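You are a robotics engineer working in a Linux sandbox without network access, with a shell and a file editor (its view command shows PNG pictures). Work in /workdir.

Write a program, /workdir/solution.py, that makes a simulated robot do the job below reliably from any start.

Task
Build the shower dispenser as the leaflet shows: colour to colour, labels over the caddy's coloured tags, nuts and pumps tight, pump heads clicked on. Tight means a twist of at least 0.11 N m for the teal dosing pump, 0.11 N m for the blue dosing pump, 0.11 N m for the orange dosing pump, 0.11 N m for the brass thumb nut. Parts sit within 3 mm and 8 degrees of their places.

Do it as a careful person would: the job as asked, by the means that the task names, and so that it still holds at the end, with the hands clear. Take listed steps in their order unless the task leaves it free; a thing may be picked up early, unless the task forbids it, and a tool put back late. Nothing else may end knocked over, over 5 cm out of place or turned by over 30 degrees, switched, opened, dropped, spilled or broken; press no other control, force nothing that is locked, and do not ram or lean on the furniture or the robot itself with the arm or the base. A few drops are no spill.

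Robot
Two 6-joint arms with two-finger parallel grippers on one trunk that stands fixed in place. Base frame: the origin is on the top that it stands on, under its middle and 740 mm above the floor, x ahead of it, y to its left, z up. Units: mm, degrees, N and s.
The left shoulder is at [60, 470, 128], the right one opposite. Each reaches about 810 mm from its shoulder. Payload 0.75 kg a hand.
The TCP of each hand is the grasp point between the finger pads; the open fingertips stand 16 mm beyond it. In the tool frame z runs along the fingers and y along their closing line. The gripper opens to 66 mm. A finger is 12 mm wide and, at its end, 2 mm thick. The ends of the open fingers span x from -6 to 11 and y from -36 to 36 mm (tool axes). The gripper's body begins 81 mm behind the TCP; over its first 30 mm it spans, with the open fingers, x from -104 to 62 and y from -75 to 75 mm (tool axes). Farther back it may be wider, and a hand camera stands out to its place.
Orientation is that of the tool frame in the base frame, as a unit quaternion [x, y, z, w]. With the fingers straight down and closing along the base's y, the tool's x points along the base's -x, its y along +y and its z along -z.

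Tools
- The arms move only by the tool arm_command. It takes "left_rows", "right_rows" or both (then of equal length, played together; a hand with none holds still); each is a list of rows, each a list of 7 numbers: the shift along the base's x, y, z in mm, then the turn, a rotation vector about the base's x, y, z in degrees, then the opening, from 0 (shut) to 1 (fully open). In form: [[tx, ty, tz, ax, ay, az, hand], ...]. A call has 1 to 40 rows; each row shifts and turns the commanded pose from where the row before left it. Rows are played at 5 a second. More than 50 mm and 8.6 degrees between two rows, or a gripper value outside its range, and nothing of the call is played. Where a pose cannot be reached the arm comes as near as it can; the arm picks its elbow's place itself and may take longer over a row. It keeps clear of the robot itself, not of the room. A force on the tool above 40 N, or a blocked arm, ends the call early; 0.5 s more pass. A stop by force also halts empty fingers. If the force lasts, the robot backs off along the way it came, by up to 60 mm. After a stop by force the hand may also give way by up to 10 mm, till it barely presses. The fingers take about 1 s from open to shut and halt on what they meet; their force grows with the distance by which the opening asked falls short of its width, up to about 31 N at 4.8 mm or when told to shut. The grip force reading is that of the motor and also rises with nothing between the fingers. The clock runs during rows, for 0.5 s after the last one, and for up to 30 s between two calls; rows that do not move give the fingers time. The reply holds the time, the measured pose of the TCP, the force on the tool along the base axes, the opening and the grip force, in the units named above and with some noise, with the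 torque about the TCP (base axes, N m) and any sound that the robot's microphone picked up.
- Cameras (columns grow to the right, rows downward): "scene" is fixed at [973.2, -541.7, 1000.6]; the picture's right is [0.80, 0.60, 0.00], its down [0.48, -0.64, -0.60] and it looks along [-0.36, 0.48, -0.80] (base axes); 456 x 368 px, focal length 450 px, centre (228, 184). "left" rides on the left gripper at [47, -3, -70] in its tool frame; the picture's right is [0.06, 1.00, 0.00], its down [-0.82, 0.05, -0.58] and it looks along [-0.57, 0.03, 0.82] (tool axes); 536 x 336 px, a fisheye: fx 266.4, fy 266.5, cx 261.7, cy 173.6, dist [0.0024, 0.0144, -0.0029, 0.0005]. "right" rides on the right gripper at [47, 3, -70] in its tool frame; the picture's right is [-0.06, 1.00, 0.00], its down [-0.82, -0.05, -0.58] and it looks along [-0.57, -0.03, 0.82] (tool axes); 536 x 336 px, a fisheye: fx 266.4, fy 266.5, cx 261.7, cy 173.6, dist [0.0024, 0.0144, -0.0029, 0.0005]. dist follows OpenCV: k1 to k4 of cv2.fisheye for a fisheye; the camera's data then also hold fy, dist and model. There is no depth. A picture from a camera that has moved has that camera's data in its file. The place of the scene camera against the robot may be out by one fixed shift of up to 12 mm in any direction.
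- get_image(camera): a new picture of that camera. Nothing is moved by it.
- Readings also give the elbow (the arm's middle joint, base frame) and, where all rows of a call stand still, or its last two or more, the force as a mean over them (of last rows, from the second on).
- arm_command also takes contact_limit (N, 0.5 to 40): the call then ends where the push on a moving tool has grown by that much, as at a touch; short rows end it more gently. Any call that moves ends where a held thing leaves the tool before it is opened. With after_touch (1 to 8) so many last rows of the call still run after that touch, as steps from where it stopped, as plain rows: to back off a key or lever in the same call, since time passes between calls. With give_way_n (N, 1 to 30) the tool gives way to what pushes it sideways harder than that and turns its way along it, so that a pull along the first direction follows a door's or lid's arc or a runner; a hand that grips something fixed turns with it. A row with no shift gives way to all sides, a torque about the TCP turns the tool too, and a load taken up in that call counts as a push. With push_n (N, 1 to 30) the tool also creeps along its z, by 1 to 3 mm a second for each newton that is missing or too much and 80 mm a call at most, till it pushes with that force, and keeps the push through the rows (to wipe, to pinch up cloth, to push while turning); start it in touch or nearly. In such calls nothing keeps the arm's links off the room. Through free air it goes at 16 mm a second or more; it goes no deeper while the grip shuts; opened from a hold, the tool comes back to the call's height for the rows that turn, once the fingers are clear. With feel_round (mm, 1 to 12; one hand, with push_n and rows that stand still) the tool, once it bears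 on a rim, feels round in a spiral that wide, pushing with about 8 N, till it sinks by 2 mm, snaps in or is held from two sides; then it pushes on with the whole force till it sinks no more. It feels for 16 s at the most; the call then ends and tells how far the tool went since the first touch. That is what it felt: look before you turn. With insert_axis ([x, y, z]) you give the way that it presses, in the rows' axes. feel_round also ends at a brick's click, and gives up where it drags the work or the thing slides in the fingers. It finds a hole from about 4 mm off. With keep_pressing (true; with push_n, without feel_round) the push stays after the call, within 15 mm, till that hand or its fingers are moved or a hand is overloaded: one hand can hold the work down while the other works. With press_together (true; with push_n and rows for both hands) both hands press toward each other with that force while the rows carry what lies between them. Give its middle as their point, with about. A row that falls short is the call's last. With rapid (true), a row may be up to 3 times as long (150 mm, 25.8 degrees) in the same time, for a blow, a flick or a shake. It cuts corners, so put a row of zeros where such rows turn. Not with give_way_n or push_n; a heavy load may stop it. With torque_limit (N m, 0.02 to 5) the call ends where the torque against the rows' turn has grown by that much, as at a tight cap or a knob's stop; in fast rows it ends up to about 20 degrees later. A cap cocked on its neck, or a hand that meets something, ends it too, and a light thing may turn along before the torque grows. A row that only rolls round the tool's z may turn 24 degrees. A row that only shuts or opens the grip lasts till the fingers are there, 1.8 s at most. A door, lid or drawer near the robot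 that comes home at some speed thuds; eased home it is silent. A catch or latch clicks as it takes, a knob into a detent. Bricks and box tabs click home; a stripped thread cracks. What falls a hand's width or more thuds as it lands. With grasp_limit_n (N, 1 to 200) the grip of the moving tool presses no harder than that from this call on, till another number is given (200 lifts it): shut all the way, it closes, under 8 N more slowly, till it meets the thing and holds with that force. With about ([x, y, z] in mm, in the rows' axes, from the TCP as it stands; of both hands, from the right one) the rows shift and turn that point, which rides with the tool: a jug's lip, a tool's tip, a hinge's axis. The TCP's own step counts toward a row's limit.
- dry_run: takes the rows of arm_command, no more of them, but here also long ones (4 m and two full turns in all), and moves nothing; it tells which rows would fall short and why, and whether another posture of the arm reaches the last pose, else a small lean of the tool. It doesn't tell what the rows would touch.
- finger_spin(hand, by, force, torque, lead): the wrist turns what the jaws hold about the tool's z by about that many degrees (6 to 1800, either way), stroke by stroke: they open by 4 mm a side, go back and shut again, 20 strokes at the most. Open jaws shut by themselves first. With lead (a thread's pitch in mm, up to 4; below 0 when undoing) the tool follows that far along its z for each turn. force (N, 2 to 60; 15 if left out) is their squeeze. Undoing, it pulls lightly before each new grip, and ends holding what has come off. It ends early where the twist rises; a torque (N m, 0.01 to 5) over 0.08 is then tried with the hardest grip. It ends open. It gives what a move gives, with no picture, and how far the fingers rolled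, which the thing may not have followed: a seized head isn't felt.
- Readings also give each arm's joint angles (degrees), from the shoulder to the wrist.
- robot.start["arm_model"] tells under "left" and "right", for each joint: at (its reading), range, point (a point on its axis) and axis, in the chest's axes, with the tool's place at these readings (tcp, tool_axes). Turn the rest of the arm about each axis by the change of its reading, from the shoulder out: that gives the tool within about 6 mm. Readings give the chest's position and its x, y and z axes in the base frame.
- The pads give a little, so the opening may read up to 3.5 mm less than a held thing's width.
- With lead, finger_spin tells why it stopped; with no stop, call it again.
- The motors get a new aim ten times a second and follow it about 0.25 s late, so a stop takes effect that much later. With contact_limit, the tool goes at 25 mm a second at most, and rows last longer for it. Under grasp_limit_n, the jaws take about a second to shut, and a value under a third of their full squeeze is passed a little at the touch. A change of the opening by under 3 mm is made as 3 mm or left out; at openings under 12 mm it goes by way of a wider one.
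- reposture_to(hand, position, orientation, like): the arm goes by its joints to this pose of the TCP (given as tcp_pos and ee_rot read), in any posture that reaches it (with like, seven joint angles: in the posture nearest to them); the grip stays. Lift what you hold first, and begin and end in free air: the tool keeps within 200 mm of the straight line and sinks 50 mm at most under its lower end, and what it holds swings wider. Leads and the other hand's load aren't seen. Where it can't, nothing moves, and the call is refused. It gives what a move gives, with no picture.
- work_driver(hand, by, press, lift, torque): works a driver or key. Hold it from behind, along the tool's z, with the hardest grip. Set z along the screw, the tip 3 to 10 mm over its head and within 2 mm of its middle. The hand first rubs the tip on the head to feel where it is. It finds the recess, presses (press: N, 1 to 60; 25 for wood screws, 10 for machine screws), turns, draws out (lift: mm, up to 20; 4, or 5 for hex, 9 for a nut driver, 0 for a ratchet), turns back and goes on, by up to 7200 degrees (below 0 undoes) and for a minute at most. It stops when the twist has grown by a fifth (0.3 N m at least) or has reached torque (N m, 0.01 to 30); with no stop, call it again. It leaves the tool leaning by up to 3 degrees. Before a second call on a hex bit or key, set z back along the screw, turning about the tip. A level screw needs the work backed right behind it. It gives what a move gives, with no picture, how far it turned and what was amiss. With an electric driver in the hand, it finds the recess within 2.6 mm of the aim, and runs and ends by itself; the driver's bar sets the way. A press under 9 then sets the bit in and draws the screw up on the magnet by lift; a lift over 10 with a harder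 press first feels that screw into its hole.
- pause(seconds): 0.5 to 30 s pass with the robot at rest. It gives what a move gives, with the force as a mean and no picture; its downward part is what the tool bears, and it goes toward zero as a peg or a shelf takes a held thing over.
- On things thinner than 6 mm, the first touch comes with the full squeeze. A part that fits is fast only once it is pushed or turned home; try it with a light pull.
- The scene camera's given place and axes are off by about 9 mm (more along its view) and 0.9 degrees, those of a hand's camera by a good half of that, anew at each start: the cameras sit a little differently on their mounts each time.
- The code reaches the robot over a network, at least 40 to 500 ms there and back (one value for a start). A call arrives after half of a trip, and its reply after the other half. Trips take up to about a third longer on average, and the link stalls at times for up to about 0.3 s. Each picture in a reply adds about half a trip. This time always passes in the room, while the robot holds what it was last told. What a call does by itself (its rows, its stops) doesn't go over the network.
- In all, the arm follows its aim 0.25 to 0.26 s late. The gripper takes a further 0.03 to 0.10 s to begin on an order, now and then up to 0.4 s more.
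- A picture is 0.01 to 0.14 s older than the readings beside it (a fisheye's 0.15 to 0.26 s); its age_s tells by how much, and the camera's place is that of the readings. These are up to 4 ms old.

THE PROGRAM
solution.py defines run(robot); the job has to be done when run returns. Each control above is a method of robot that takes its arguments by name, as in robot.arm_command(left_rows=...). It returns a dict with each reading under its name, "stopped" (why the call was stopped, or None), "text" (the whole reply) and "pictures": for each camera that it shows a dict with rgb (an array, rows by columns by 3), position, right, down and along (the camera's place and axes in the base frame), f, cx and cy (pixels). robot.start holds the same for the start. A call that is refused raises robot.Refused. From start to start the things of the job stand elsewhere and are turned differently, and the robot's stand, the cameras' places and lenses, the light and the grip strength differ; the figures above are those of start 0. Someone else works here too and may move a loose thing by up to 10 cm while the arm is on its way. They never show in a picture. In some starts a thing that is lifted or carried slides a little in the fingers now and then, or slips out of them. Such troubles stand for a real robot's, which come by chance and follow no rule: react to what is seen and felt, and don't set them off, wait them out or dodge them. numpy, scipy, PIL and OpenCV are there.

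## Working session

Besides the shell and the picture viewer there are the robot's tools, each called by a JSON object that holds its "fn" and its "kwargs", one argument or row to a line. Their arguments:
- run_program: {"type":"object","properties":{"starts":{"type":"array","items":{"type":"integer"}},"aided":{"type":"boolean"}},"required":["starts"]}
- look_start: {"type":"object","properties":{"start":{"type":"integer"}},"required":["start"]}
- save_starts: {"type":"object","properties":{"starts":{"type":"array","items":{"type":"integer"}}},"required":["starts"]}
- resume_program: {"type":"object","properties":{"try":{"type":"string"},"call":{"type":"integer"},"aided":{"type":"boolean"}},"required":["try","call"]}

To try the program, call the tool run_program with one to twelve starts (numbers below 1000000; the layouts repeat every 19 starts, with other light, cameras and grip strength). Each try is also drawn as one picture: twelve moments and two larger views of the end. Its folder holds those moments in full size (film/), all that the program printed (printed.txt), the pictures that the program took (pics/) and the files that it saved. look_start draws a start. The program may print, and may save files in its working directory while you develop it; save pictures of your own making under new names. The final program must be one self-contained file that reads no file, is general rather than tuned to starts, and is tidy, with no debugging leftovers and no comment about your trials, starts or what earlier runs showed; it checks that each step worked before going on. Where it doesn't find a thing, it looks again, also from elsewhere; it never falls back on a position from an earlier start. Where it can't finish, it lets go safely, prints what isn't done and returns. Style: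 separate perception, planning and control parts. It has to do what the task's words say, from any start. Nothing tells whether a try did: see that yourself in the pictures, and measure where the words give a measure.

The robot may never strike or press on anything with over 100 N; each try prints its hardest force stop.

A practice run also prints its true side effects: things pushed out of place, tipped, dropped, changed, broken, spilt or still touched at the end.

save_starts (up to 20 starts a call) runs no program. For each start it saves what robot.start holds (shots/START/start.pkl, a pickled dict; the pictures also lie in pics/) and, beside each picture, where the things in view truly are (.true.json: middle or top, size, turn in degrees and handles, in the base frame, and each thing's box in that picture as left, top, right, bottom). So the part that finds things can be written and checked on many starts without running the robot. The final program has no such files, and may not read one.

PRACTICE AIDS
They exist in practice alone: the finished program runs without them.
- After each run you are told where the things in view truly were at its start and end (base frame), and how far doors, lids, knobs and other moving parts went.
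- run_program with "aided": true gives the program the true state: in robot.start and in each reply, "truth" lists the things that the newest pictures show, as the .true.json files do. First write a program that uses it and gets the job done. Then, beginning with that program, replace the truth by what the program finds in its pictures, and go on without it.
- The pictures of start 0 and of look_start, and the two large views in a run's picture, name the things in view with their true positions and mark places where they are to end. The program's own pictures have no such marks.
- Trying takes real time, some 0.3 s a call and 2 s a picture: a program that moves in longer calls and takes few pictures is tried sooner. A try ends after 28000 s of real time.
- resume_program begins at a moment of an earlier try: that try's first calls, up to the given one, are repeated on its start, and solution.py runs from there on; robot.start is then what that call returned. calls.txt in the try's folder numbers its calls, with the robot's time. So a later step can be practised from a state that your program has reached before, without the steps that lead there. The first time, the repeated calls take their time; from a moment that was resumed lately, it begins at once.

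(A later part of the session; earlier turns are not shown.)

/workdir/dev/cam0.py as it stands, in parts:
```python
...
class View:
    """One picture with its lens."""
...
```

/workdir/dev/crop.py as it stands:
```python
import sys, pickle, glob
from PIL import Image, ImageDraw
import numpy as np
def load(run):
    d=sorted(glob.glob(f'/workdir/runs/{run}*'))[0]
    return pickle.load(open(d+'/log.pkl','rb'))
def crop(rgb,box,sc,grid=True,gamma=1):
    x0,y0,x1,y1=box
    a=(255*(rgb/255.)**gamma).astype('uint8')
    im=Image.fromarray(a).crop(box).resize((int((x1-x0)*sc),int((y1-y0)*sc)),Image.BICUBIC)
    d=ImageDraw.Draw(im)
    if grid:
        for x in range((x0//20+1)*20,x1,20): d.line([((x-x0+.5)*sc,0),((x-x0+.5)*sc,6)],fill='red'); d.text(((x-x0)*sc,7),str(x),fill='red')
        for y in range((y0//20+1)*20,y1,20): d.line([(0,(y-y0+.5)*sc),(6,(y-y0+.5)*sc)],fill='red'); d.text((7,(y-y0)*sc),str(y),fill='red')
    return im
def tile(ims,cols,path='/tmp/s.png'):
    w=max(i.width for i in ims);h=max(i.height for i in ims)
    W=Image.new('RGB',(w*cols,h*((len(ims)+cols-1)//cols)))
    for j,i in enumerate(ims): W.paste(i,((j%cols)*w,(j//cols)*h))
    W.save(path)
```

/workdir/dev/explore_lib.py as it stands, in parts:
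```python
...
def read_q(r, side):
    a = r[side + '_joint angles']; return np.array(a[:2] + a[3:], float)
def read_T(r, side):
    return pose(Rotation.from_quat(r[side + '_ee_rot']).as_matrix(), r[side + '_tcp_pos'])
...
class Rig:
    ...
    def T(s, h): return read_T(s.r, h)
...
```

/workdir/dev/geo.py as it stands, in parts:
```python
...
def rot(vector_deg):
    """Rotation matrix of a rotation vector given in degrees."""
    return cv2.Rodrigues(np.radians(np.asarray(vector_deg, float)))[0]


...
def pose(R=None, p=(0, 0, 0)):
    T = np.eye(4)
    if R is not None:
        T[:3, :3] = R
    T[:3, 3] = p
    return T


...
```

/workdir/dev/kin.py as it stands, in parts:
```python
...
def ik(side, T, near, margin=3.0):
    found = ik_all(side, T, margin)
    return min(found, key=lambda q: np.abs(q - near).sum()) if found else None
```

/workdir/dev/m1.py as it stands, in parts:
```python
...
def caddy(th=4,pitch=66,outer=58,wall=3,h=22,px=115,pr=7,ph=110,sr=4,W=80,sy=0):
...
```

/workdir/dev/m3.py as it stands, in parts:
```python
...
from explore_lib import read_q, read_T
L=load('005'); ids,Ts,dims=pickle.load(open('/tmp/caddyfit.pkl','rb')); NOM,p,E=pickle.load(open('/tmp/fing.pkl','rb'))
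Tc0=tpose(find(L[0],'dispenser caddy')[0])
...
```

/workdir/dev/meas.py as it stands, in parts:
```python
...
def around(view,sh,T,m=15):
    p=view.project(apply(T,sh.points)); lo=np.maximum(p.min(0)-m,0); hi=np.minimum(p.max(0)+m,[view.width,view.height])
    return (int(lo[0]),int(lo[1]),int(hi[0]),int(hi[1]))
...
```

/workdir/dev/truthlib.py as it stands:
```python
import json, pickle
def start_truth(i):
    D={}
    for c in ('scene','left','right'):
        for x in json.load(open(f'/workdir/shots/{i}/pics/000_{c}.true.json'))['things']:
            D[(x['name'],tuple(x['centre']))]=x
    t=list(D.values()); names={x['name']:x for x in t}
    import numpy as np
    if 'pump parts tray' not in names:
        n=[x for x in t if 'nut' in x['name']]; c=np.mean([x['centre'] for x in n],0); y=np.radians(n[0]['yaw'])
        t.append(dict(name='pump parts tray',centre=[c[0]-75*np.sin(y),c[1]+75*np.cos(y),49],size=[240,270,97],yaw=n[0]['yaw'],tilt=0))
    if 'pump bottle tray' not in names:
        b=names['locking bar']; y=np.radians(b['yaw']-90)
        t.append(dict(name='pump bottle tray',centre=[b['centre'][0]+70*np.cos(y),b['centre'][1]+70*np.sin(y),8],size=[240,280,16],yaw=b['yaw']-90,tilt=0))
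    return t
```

```bash
cd /workdir/dev; head -c 3800 ../runs/006*/printed.txt | cut -c1-420; cat > m5.py <<'E'
from meas import *
import pickle
from explore_lib import read_q, read_T
C=pickle.load(open('/workdir/runs/006_start8/calls.pkl','rb'))
st=pickle.load(open('/workdir/shots/8/start.pkl','rb'))
h='left'; T=read_T(st,h); pq=None
for tag,name,kw,r in C:
    for row in kw.get(h+'_rows',[]): T=pose(rot(row[3:6])@T[:3,:3],T[:3,3]+row[:3])
    q=read_q(r,h); E=read_T(r,h); qc=ik(h,pose(T[:3,:3]@rot([.64,-.8,0]),T[:3,3]+[-.9,.6,6.3]),q,0)
    if tag in ('creep','z','x','y','fine','roll'): print(tag,r['time'],E[:3,3],(E[:3,3]-T[:3,3]).round(1),(q-qc).round(2),r[h+'_force'])
E
python3 m5.py
```

```text
STOP stopped in row 13 (right hand): the force on the tool changed by as much as was asked; the commanded pose now lies on the row's line, as far along as the tool got
touch right [ 310.4 -402.    16.2] err [0. 0. 0.] [0. 0. 0.] F [-1.9, -1.0, 5.2] M [0.03, -0.03, 0.03] w 0.0 18.8 {'stopped': "stopped in row 13 (right hand): the force on the tool changed by as much as was asked; the commanded pose now lies on the row's line, as far along as the tool got", 'time': 93.4, 'stopped in row 13 (right hand)': "the force on the tool changed by as much as was asked; the commanded pose now l
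time: 93.4
left_tcp_pos: [406.3, 109.2, 179.5]
left_ee_rot: [0.416, 0.91, 0.007, -0.009]
left_force: [1.8, -1.8, 0.1]
left_wrist_torque: [0.08, 0.01, 0.04]
left_gripper_width: 66.0
left_finger_force: 0.1
left_joint angles: [46.3, 31.0, 0.0, 54.3, -0.4, 96.0, -2.8]
left_elbow: [202.1, 321.1, 355.0]
right_tcp_pos: [310.4, -402.0, 16.2]
right_ee_rot: [0.004, 1.0, 0.011, 0.005]
right_force: [-1.9, -1.0, 5.2]
right_wrist_torque: [0.03, -0.03, 0.03]
right_gripper_width: 0.0
right_finger_force: 18.8
right_joint angles: [14.5, -2.4, 0.0, 138.1, 1.4, 43.5, 13.9]
right_elbow: [104.9, -458.0, 430.1]
right joints allow a turn about the tool's z of: [160.0, -190.0]
chest position: [0.1, 0.0, 128.1]
chest axes: [[1.0, 0.0, 0.0001], [0.0, 1.0, -0.0001], [-0.0001, 0.0001, 1.0]]
stopped in row 13 (right hand): the force on the tool changed by as much as was asked; the commanded pose now lies on the row's line, as far along as the tool got
pause right [ 310.4 -402.    16.2] err [0. 0. 0.] [0. 0. 0.] F [-1.7, 0.4, 5.0] M [0.01, -0.03, 0.03] w 0.0 18.9 {'stopped': None, 'time': 95.1}
zero right [ 310.4 -402.    16.2] err [0. 0. 0.] [0. 0. 0.] F [-1.6, -0.6, 5.4] M [0.01, -0.02, 0.05] w 0.0 18.6 {'stopped': None, 'time': 95.9}
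zero right [ 310.4 -402.    16.2] err [0. 0. 0.] [0. 0. 0.] F [-0.8, -0.7, 4.6] M [0.05, -0.08, 0.05] w 0.0 18.6 {'stopped': None, 'time': 96.8}
zero right [ 310.4 -402.    16.2] err [0. 0. 0.] [0. 0. 0.] F [-1.4, -1.5, 5.3] M [0.04, -0.07, 0.04] w 0.0 18.5 {'stopped': None, 'time': 97.7}
up right [ 308.4 -402.5   16.3] err [-2.  -0.5 -2.9] [-0.2  0.6  0. ] F [1.0, -0.2, -2.6] M [0.04, -0.02, 0.01] w 0.0 19.2 {'stopped': None, 'time': 98.5}
up right [ 306.2 -402.9   17.8] err [-4.2 -0.9 -4.4] [-0.3  0.9  0. ] F [-0.7, 0.0, -3.3] M [0.05, -0.02, 0.02] w 0.0 18.4 {'stopped': None, 'time': 99.4}
up right [ 305.8 -403.2   20.2] err [-4.6 -1.2 -5. ] [-0.3  1.   0.1] F [-0.8, -1.1, -3.6] M [0.04, -0.07, -0.03] w 0.0 18.6 {'stopped': None, 'time': 100.3}
up right [ 306.1 -402.9   23.7] err [-4.3 -0.9 -4.5] [-0.3  1.   0. ] F [-0.7, 0.3, -3.0] M [0.06, -0.06, 0.05] w 0.0 18.9 {'stopped': None, 'time': 101.2}
up right [ 306.6 -402.8   27. ] err [-3.8 -0.8 -4.2] [-0.3  1.   0.1] F [-0.5, -0.5, -4.3] M [0.02, -0.08, 0.04] w 0.0 18.8 {'stopped': None, 'time': 102.0}
up right [ 306.3 -403.2   29.6] err [-4.1 -1.2 -4.6] [-0.3  1.   0.1] F [-0.6, -0.8, -3.0] M [0.06, -0.06, 0.01] w 0.0 18.6 {'stopped': None, 'time': 102.9}
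down right [ 308.1 -402.8   29.6] err [-2.3 -0.8 -1.6] [-0.2  0.6  0.1] F [-1.0, -1.5, 0.4] M [0.01, 0.08, 0.04] w 0.0 19.6 {'stopped': None, 'time': 103.8}
down right [ 310.2 -402.    29.5] err [-0.2  0.   1.3] [-0.1 -0.   0.1] F [-1.2, -0.3, 1.1] M [0.0, 0.05, 0.05] w 0.0 18.4 {'stopped': None, 'time': 104.7}
down right [ 312.  -401.6   27.1] err [1.6 0.4 1.9] [-0.1 -0.3  0.1] F [0.9, -0.4, 1.6] M [-0.01, 0.05, 0.06] w 0.0 19.1 {'stopped': None, 'time': 105.6}
down right [ 313.  -401.6   24.7] err [2.6 0.4 2.5] [-0.1 -0.5 -0. ] F [0.6, -0.6, 1.8] M [0.0, 0.09, 0.05] w 0.0 19.3 {'stopped': None, 'time': 106.4}
down right [ 312.  -401.4   21.8] err [1.6 0.6 2.6] [-0.1 -0.5 -0. ] F [1.0, -0.5, 1.
creep 7.5 [402.5 126.8 194.6] [ 2.5  6.8 -5.4] [-0.7   0.52  1.46 -0.14 -0.47 -0.07] [-5.5, 6.1, -2.6]
creep 9.2 [402.5 126.8 194.6] [ 2.5  6.8 -5.4] [-0.7   0.52  1.46 -0.14 -0.47 -0.07] [-6.6, 5.2, -2.8]
creep 12.9 [402.5 126.8 194.6] [ 2.5  6.8 -5.4] [-0.7   0.52  1.46 -0.14 -0.47 -0.07] [-6.2, 5.4, -3.0]
z 13.7 [403.6 126.  194.4] [ 3.6  6.  -3.1] [-0.7   0.59  0.86 -0.13 -0.25 -0.06] [-3.0, 3.1, -0.4]
z 14.6 [403.8 124.  194.4] [ 3.8  4.  -0.6] [-0.6   0.66  0.27 -0.13 -0.22 -0.06] [-0.4, -0.1, 2.5]
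z 15.5 [403.1 123.6 190.3] [ 3.1  3.6 -2.2] [-0.5   0.72  0.49 -0.13 -0.41 -0.05] [2.0, -2.4, 2.8]
z 16.4 [402.9 122.9 188.8] [ 2.9  2.9 -1.2] [-0.5   0.78  0.22 -0.13 -0.19 -0.05] [1.6, -1.3, 1.9]
z 17.2 [402.4 122.9 184.9] [ 2.4  2.9 -2.6] [-0.4   0.83  0.37 -0.13 -0.29 -0.04] [1.7, -2.5, 1.8]
z 18.1 [402.9 122.3 183.1] [ 2.9  2.3 -1.9] [-0.4   0.87  0.12 -0.13 -0.28 -0.03] [2.2, -2.5, 2.0]
z 19.0 [402.2 122.9 178.8] [ 2.2  2.9 -3.7] [-0.4   0.9   0.48 -0.13 -0.28 -0.03] [3.0, -2.6, 2.2]
z 19.9 [402.3 122.2 177.8] [ 2.3  2.2 -2.2] [-0.3   0.94  0.05 -0.13 -0.08 -0.02] [2.6, -2.7, 3.6]
z 20.8 [401.7 122.9 177.6] [ 1.7  2.9 -4.9] [-0.3   0.9   0.68 -0.13 -0.48 -0.03] [0.6, 0.3, -0.6]
z 21.7 [400.8 123.8 177.9] [ 0.8  3.8 -7.1] [-0.3   0.87  1.22 -0.13 -0.48 -0.03] [-4.9, 5.2, -3.2]
z 22.6 [400.6 124.  180.3] [ 0.6  4.  -7.2] [-0.3   0.83  1.27 -0.13 -0.49 -0.04] [-4.8, 4.6, -4.3]
z 23.4 [400.3 124.  182.7] [ 0.3  4.  -7.3] [-0.3   0.78  1.32 -0.13 -0.49 -0.05] [-4.0, 4.5, -2.7]
z 24.3 [400.2 124.4 185.4] [ 0.2  4.4 -7.1] [-0.3   0.72  1.49 -0.13 -0.51 -0.05] [-3.6, 4.4, -2.8]
z 25.2 [400.1 124.3 187.9] [ 0.1  4.3 -7.1] [-0.3   0.66  1.57 -0.13 -0.52 -0.06] [-4.4, 5.4, -3.3]
z 26.1 [400.  124.4 190.5] [ 0.   4.4 -7. ] [-0.3   0.59  1.66 -0.13 -0.65 -0.06] [-4.8, 4.2, -2.8]
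z 26.9 [400.3 124.4 193.9] [ 0.3  4.4 -6.1] [-0.3   0.52  1.56 -0.14 -0.57 -0.07] [-4.8, 5.9, -3.2]
x 27.8 [400.1 124.2 194.2] [ 1.6  4.2 -5.8] [-0.43  0.79  1.12 -0.13 -0.3  -0.19] [0.1, 2.2, -0.1]
x 28.7 [399.9 123.3 194.3] [ 2.9  3.3 -5.7] [-0.45  1.06  0.68 -0.13 -0.34 -0.32] [2.4, -2.1, 1.5]
x 29.6 [398.  121.9 192.8] [ 2.5  1.9 -7.2] [-0.28  1.33  0.45 -0.13 -0.37 -0.25] [4.9, -5.4, 3.4]
x 30.4 [397.8 122.2 191.5] [ 3.8  2.2 -8.5] [-0.41  1.59  0.33 -0.13 -0.21 -0.37] [6.1, -4.8, 2.0]
x 31.3 [395.9 121.8 188.6] [  3.4   1.8 -11.4] [-0.44  1.75  0.51 -0.13 -0.35 -0.3 ] [8.0, -7.2, 2.1]
x 32.2 [394.1 121.7 189.2] [  3.1   1.7 -10.8] [-0.37  1.81  0.39 -0.12 -0.29 -0.33] [6.3, -6.9, 1.5]
x 33.1 [392.5 121.5 188.7] [  3.    1.5 -11.3] [-0.3   1.77  0.58 -0.12 -0.43 -0.26] [7.7, -6.9, 1.7]
x 33.9 [390.6 121.5 188.6] [  2.6   1.5 -11.4] [-0.33  1.72  0.57 -0.12 -0.48 -0.29] [7.1, -6.5, 2.4]
x 34.8 [390.5 121.6 188.6] [  1.    1.6 -11.4] [-0.2   1.47  0.98 -0.12 -0.53 -0.16] [4.1, -2.6, 0.4]
x 35.7 [390.1 122.1 188.6] [ -0.9   2.1 -11.4] [-0.07  1.21  1.39 -0.12 -0.49 -0.03] [-2.5, 2.3, -4.3]
x 36.5 [390.7 121.4 190.6] [-1.8  1.4 -9.4] [ 0.06  0.95  1.41 -0.13 -0.55  0.1 ] [-2.8, 3.5, -2.1]
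x 37.5 [390.8 121.5 193.5] [-3.2  1.5 -6.5] [ 0.19  0.69  1.33 -0.13 -0.21  0.23] [-5.1, 4.3, -3.0]
x 38.4 [391.4 120.9 196.3] [-4.1  0.9 -3.7] [ 0.32  0.43  1.25 -0.13 -0.17  0.35] [-5.9, 5.1, -3.7]
x 39.3 [392.3 121.3 196. ] [-4.7  1.3 -4. ] [ 0.35  0.26  1.58 -0.13 -0.34  0.38] [-5.2, 5.8, -3.6]
x 40.1 [394.  121.  195.9] [-4.5  1.  -4.1] [ 0.37  0.29  1.52 -0.13 -0.3   0.41] [-5.2, 6.7, -2.7]
x 41.0 [395.  121.5 196.3] [-5.   1.5 -3.7] [ 0.3   0.22  1.56 -0.14 -0.27  0.33] [-6.2, 6.4, -2.7]
y 41.9 [395.8 120.7 196. ] [-4.2  2.2 -4. ] [ 0.18  0.14  1.72 -0.13 -0.35  0.21] [-5.6, 6.0, -3.2]
y 42.8 [396.7 119.7 196.3] [-3.3  2.7 -3.7] [ 0.05  0.26  1.58 -0.13 -0.32  0.08] [-6.5, 5.9, -3.3]
y 43.8 [397.7 118.6 196.1] [-2.3  3.1 -3.9] [-0.07  0.27  1.44 -0.13 -0.3  -0.04] [-6.3, 6.2, -3.6]
y 44.6 [399.2 117.2 196.2] [-0.8  3.2 -3.8] [-0.19  0.48  1.12 -0.13 -0.19 -0.17] [-6.2, 7.3, -2.9]
y 45.5 [399.9 116.3 196.2] [-0.1  3.8 -3.8] [-0.31  0.49  1.09 -0.13 -0.07 -0.29] [-6.5, 6.1, -4.0]
y 46.4 [400.7 115.8 195.6] [ 0.7  4.8 -4.4] [-0.43  0.5   1.18 -0.13 -0.16 -0.31] [-6.2, 6.4, -3.7]
y 47.3 [400.8 114.2 196.3] [ 0.8  4.7 -3.7] [-0.45  0.6   1.07 -0.12 -0.06 -0.34] [-6.4, 6.9, -3.3]
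y 48.1 [400.8 112.7 196.4] [ 0.8  4.7 -3.6] [-0.37  0.6   0.87 -0.12  0.05 -0.36] [-6.1, 6.6, -3.8]
y 49.0 [401.2 112.3 196.5] [ 1.2  2.8 -3.5] [-0.25  0.9   0.37 -0.12  0.14 -0.24] [0.2, 0.1, 0.9]
y 49.9 [401.2 112.4 194.2] [ 1.2  1.4 -5.8] [-0.13  1.2   0.28 -0.13  0.04 -0.11] [4.0, -3.9, 3.1]
y 50.8 [401.4 112.2 193.7] [ 1.4 -0.3 -6.3] [-0.01  1.49 -0.11 -0.13  0.13  0.01] [4.9, -5.5, 2.1]
y 51.7 [400.5 113.2 190.4] [ 0.5 -0.8 -9.6] [ 0.11  1.78  0.02 -0.13  0.01  0.13] [6.4, -6.6, 2.0]
y 52.6 [400.5 113.2 189.3] [  0.5  -2.3 -10.7] [ 0.23  2.07 -0.26 -0.13  0.1   0.26] [6.4, -7.1, 3.3]
y 53.5 [399.2 114.1 188.3] [ -0.8  -2.9 -11.7] [ 0.35  2.16 -0.12 -0.13  0.08  0.38] [7.5, -7.2, 2.4]
y 54.3 [398.9 115.6 188.1] [ -1.1  -2.9 -11.9] [ 0.38  2.04  0.12 -0.13 -0.05  0.41] [6.6, -7.5, 2.4]
y 55.2 [398.5 117.5 188.4] [ -1.5  -2.5 -11.6] [ 0.4   1.92  0.26 -0.14 -0.07  0.43] [7.4, -7.9, 3.1]
fine 56.1 [398.5 117.6 188.3] [ -1.5  -2.7 -11.7] [ 0.43  1.98  0.17 -0.14 -0.04  0.46] [6.8, -7.2, 2.7]
fine 57.0 [398.5 117.6 188.3] [ -1.5  -3.  -11.7] [ 0.45  2.03  0.08 -0.14 -0.    0.48] [7.4, -8.0, 3.2]
fine 57.9 [398.9 118.4 188.3] [ -1.1  -2.5 -11.7] [ 0.28  1.99  0.29 -0.14 -0.07  0.31] [6.7, -7.5, 2.5]
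fine 58.7 [398.6 118.7 188.5] [ -1.4  -2.5 -11.5] [ 0.3   1.94  0.3  -0.14 -0.04  0.33] [5.6, -6.7, 2.9]
fine 59.6 [398.5 118.7 188.5] [ -1.5  -2.8 -11.5] [ 0.33  2.    0.21 -0.14 -0.    0.36] [7.3, -8.2, 1.5]
fine 60.5 [398.2 119.3 189. ] [ -1.8  -2.5 -11. ] [ 0.35  1.85  0.32 -0.14 -0.07  0.38] [6.5, -7.8, 2.5]
roll 61.4 [398.1 119.5 188.9] [ -1.9  -2.3 -11.1] [ 0.35  1.85  0.33 -0.14  0.03  0.18] [2.6, -3.6, -0.6]
roll 62.2 [398.1 119.5 189. ] [ -1.9  -2.3 -11. ] [ 0.36  1.85  0.33 -0.15  0.02  0.49] [3.0, -3.6, -0.6]
roll 63.1 [398.  119.7 189. ] [ -2.   -2.1 -11. ] [ 0.36  1.84  0.34 -0.15  0.12  0.19] [4.2, -3.2, -0.1]
roll 64.0 [398.  119.7 189. ] [ -2.   -2.1 -11. ] [ 0.36  1.84  0.34 -0.15  0.11  0.49] [2.9, -4.5, -0.1]
roll 64.9 [397.9 119.8 189. ] [ -2.1  -2.  -11. ] [ 0.36  1.84  0.35 -0.06  0.11  0.19] [2.6, -4.4, 0.8]
roll 65.8 [398.1 119.8 188.7] [ -1.9  -2.  -11.3] [ 0.36  1.84  0.34 -0.05  0.11 -0.11] [3.7, -4.2, 1.6]
roll 66.6 [398.8 119.3 188.9] [ -1.2  -2.5 -11.1] [ 0.36  1.84  0.34 -0.05 -0.18 -0.41] [6.6, -7.0, 2.9]
roll 67.6 [398.4 119.5 188.3] [ -1.6  -2.3 -11.7] [ 0.36  1.75  0.53 -0.05 -0.28 -0.41] [5.4, -6.7, 2.1]
roll 68.5 [398.2 119.6 188.3] [ -1.8  -2.2 -11.7] [ 0.35  1.75  0.53 -0.04 -0.17 -0.32] [2.6, -2.0, -0.2]
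roll 69.4 [397.9 119.7 188.4] [ -2.1  -2.1 -11.6] [ 0.35  1.75  0.52  0.06 -0.17 -0.22] [3.3, -3.0, -1.0]
```

{"fn": "save_starts", "kwargs": {
  "starts": [19,38,57,76,21,43,65,87,109,131,153,175,197,219,241,263,285,307,329,351]
}}

```text
shots/19: start.pkl, pics/000_scene.true.json, pics/000_right.true.json, pics/000_left.true.json
shots/38: start.pkl, pics/000_scene.true.json, pics/000_right.true.json, pics/000_left.true.json
shots/57: start.pkl, pics/000_scene.true.json, pics/000_right.true.json, pics/000_left.true.json
shots/76: start.pkl, pics/000_scene.true.json, pics/000_right.true.json, pics/000_left.true.json
shots/21: start.pkl, pics/000_scene.true.json, pics/000_right.true.json, pics/000_left.true.json
shots/43: start.pkl, pics/000_scene.true.json, pics/000_right.true.json, pics/000_left.true.json
shots/65: start.pkl, pics/000_scene.true.json, pics/000_right.true.json, pics/000_left.true.json
shots/87: start.pkl, pics/000_scene.true.json, pics/000_right.true.json, pics/000_left.true.json
shots/109: start.pkl, pics/000_scene.true.json, pics/000_right.true.json, pics/000_left.true.json
shots/131: start.pkl, pics/000_scene.true.json, pics/000_right.true.json, pics/000_left.true.json
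shots/153: start.pkl, pics/000_scene.true.json, pics/000_right.true.json, pics/000_left.true.json
shots/175: start.pkl, pics/000_scene.true.json, pics/000_right.true.json, pics/000_left.true.json
shots/197: start.pkl, pics/000_scene.true.json, pics/000_right.true.json, pics/000_left.true.json
shots/219: start.pkl, pics/000_scene.true.json, pics/000_right.true.json, pics/000_left.true.json
shots/241: start.pkl, pics/000_scene.true.json, pics/000_right.true.json, pics/000_left.true.json
shots/263: start.pkl, pics/000_scene.true.json, pics/000_right.true.json, pics/000_left.true.json
shots/285: start.pkl, pics/000_scene.true.json, pics/000_right.true.json, pics/000_left.true.json
shots/307: start.pkl, pics/000_scene.true.json, pics/000_right.true.json, pics/000_left.true.json
shots/329: start.pkl, pics/000_scene.true.json, pics/000_right.true.json, pics/000_left.true.json
shots/351: start.pkl, pics/000_scene.true.json, pics/000_right.true.json, pics/000_left.true.json
```

```bash
cd /workdir/dev; python3 - <<'E'
from crop import *
ims=[]
for s in [19,38,57,76,21,43,65,87,109,131,153,175,197,219,241,263,285,307,329,351]:
    st=pickle.load(open(f'/workdir/shots/{s}/start.pkl','rb')); im=Image.fromarray(st['pictures']['scene']['rgb']).resize((274,221),Image.LANCZOS); ImageDraw.Draw(im).text((3,3),str(s),fill='red'); ims.append(im)
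tile(ims,5)
E
```

```text
(no output)
```

View /tmp/s.png

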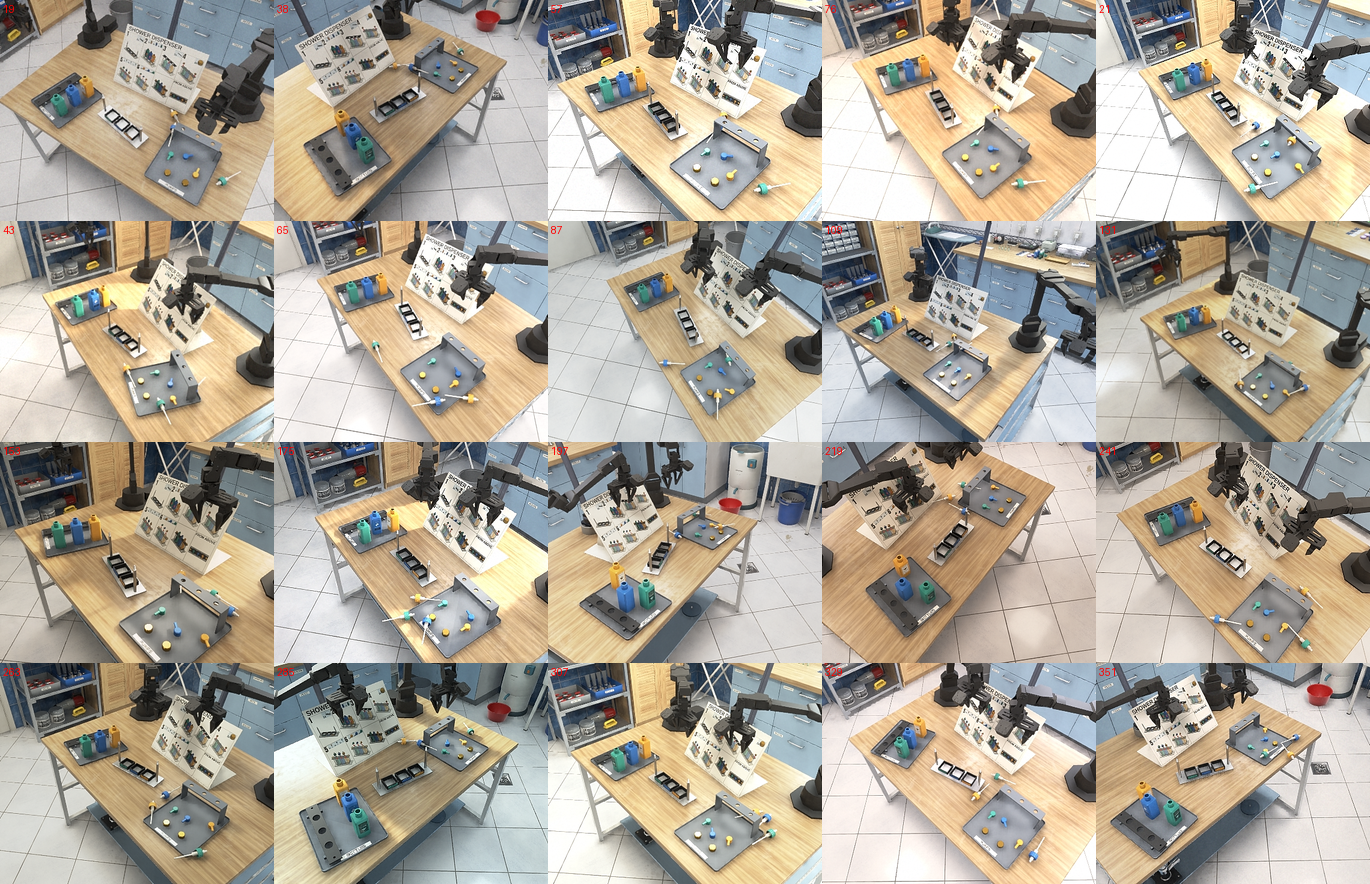

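```bash
cd /workdir/dev; python3 - <<'E'
from truthlib import *
for s in (0,19,38,57,76,2,21,5,43):
    print(s,[(t['name'][:6]+t['name'][-4:],t['centre'][:2],t['yaw']) for t in start_truth(s) if 'dosing' in t['name'] or 'caddy' in t['name'] or 'blue pump bot' in t['name']])
from crop import *
L=load('006')
tile([crop(L[0]['pic']['rgb'],(180,20,380,170),2.2,False),crop(L[2]['pic']['rgb'],(180,20,380,170),2.2,False),crop(L[9]['pic']['rgb'],(150,0,400,188),1.76,False)]+[crop(L[i]['pic']['rgb'],(110,0,420,232),1.42,False) for i in (3,4,7)],3)
E
```

```text
0 [('dispenaddy', [489.0, 51.0], 79.0), ('blue pttle', [507.0, -221.0], 80.0), ('teal dpump', [459.0, 558.0], 58.0), ('blue dpump', [414.0, 271.0], 87.0), ('orangepump', [324.0, 250.0], 55.0)]
19 [('dispenaddy', [489.0, 51.0], 79.0), ('blue pttle', [507.0, -221.0], 80.0), ('teal dpump', [459.0, 558.0], 58.0), ('blue dpump', [414.0, 271.0], 87.0), ('orangepump', [324.0, 250.0], 55.0)]
38 [('dispenaddy', [489.0, 51.0], 79.0), ('blue pttle', [507.0, -221.0], 80.0), ('teal dpump', [459.0, 558.0], 58.0), ('blue dpump', [414.0, 271.0], 87.0), ('orangepump', [324.0, 250.0], 55.0)]
57 [('dispenaddy', [489.0, 51.0], 79.0), ('blue pttle', [507.0, -221.0], 80.0), ('teal dpump', [459.0, 558.0], 58.0), ('blue dpump', [414.0, 271.0], 87.0), ('orangepump', [324.0, 250.0], 55.0)]
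76 [('dispenaddy', [489.0, 51.0], 79.0), ('blue pttle', [507.0, -221.0], 80.0), ('teal dpump', [459.0, 558.0], 58.0), ('blue dpump', [414.0, 271.0], 87.0), ('orangepump', [324.0, 250.0], 55.0)]
2 [('dispenaddy', [490.0, -34.0], 84.0), ('blue pttle', [502.0, -294.0], 101.0), ('teal dpump', [641.0, 376.0], 66.0), ('blue dpump', [496.0, 158.0], -89.0), ('orangepump', [376.0, 305.0], -168.0)]
21 [('dispenaddy', [490.0, -34.0], 84.0), ('blue pttle', [502.0, -294.0], 101.0), ('teal dpump', [641.0, 376.0], 66.0), ('blue dpump', [496.0, 158.0], -89.0), ('orangepump', [376.0, 305.0], -168.0)]
5 [('dispenaddy', [489.0, -8.0], 99.0), ('blue pttle', [503.0, -314.0], -174.0), ('teal dpump', [560.0, 438.0], 79.0), ('blue dpump', [370.0, 410.0], -162.0), ('orangepump', [584.0, 215.0], 151.0)]
43 [('dispenaddy', [489.0, -8.0], 99.0), ('blue pttle', [503.0, -314.0], -174.0), ('teal dpump', [560.0, 438.0], 79.0), ('blue dpump', [370.0, 410.0], -162.0), ('orangepump', [584.0, 215.0], 151.0)]
```

View /tmp/s.png

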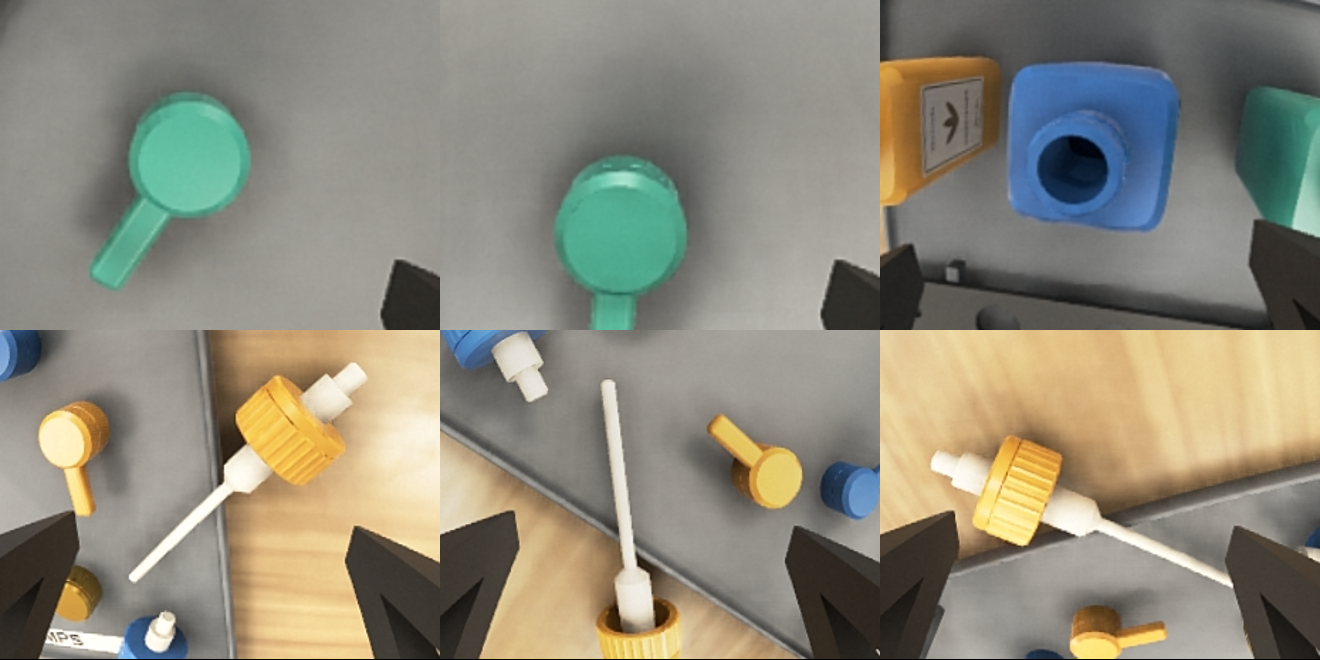

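```bash
cd /workdir/dev; python3 - <<'E'
from meas import *
import pickle, m1
L=load('005'); ids,Ts,dims=pickle.load(open('/tmp/caddyfit.pkl','rb')); sh=m1.caddy(**dims)
ims=[]
for i in (2,8,44,38):
    v=View(L[i]['pic']); b=around(v,sh,Ts[ids.index(i)],4); sc=min(440/(b[2]-b[0]),330/(b[3]-b[1])); ims.append(crop(v.rgb,b,sc,False,.7))
ims.append(crop(L[55]['pic']['rgb'],(180,50,380,240),1.74,False,.8))
ims.append(crop(L[58]['pic']['rgb'],(0,0,220,190),1.74,False,.6))
tile(ims,3)
E
```

```text
(no output)
```

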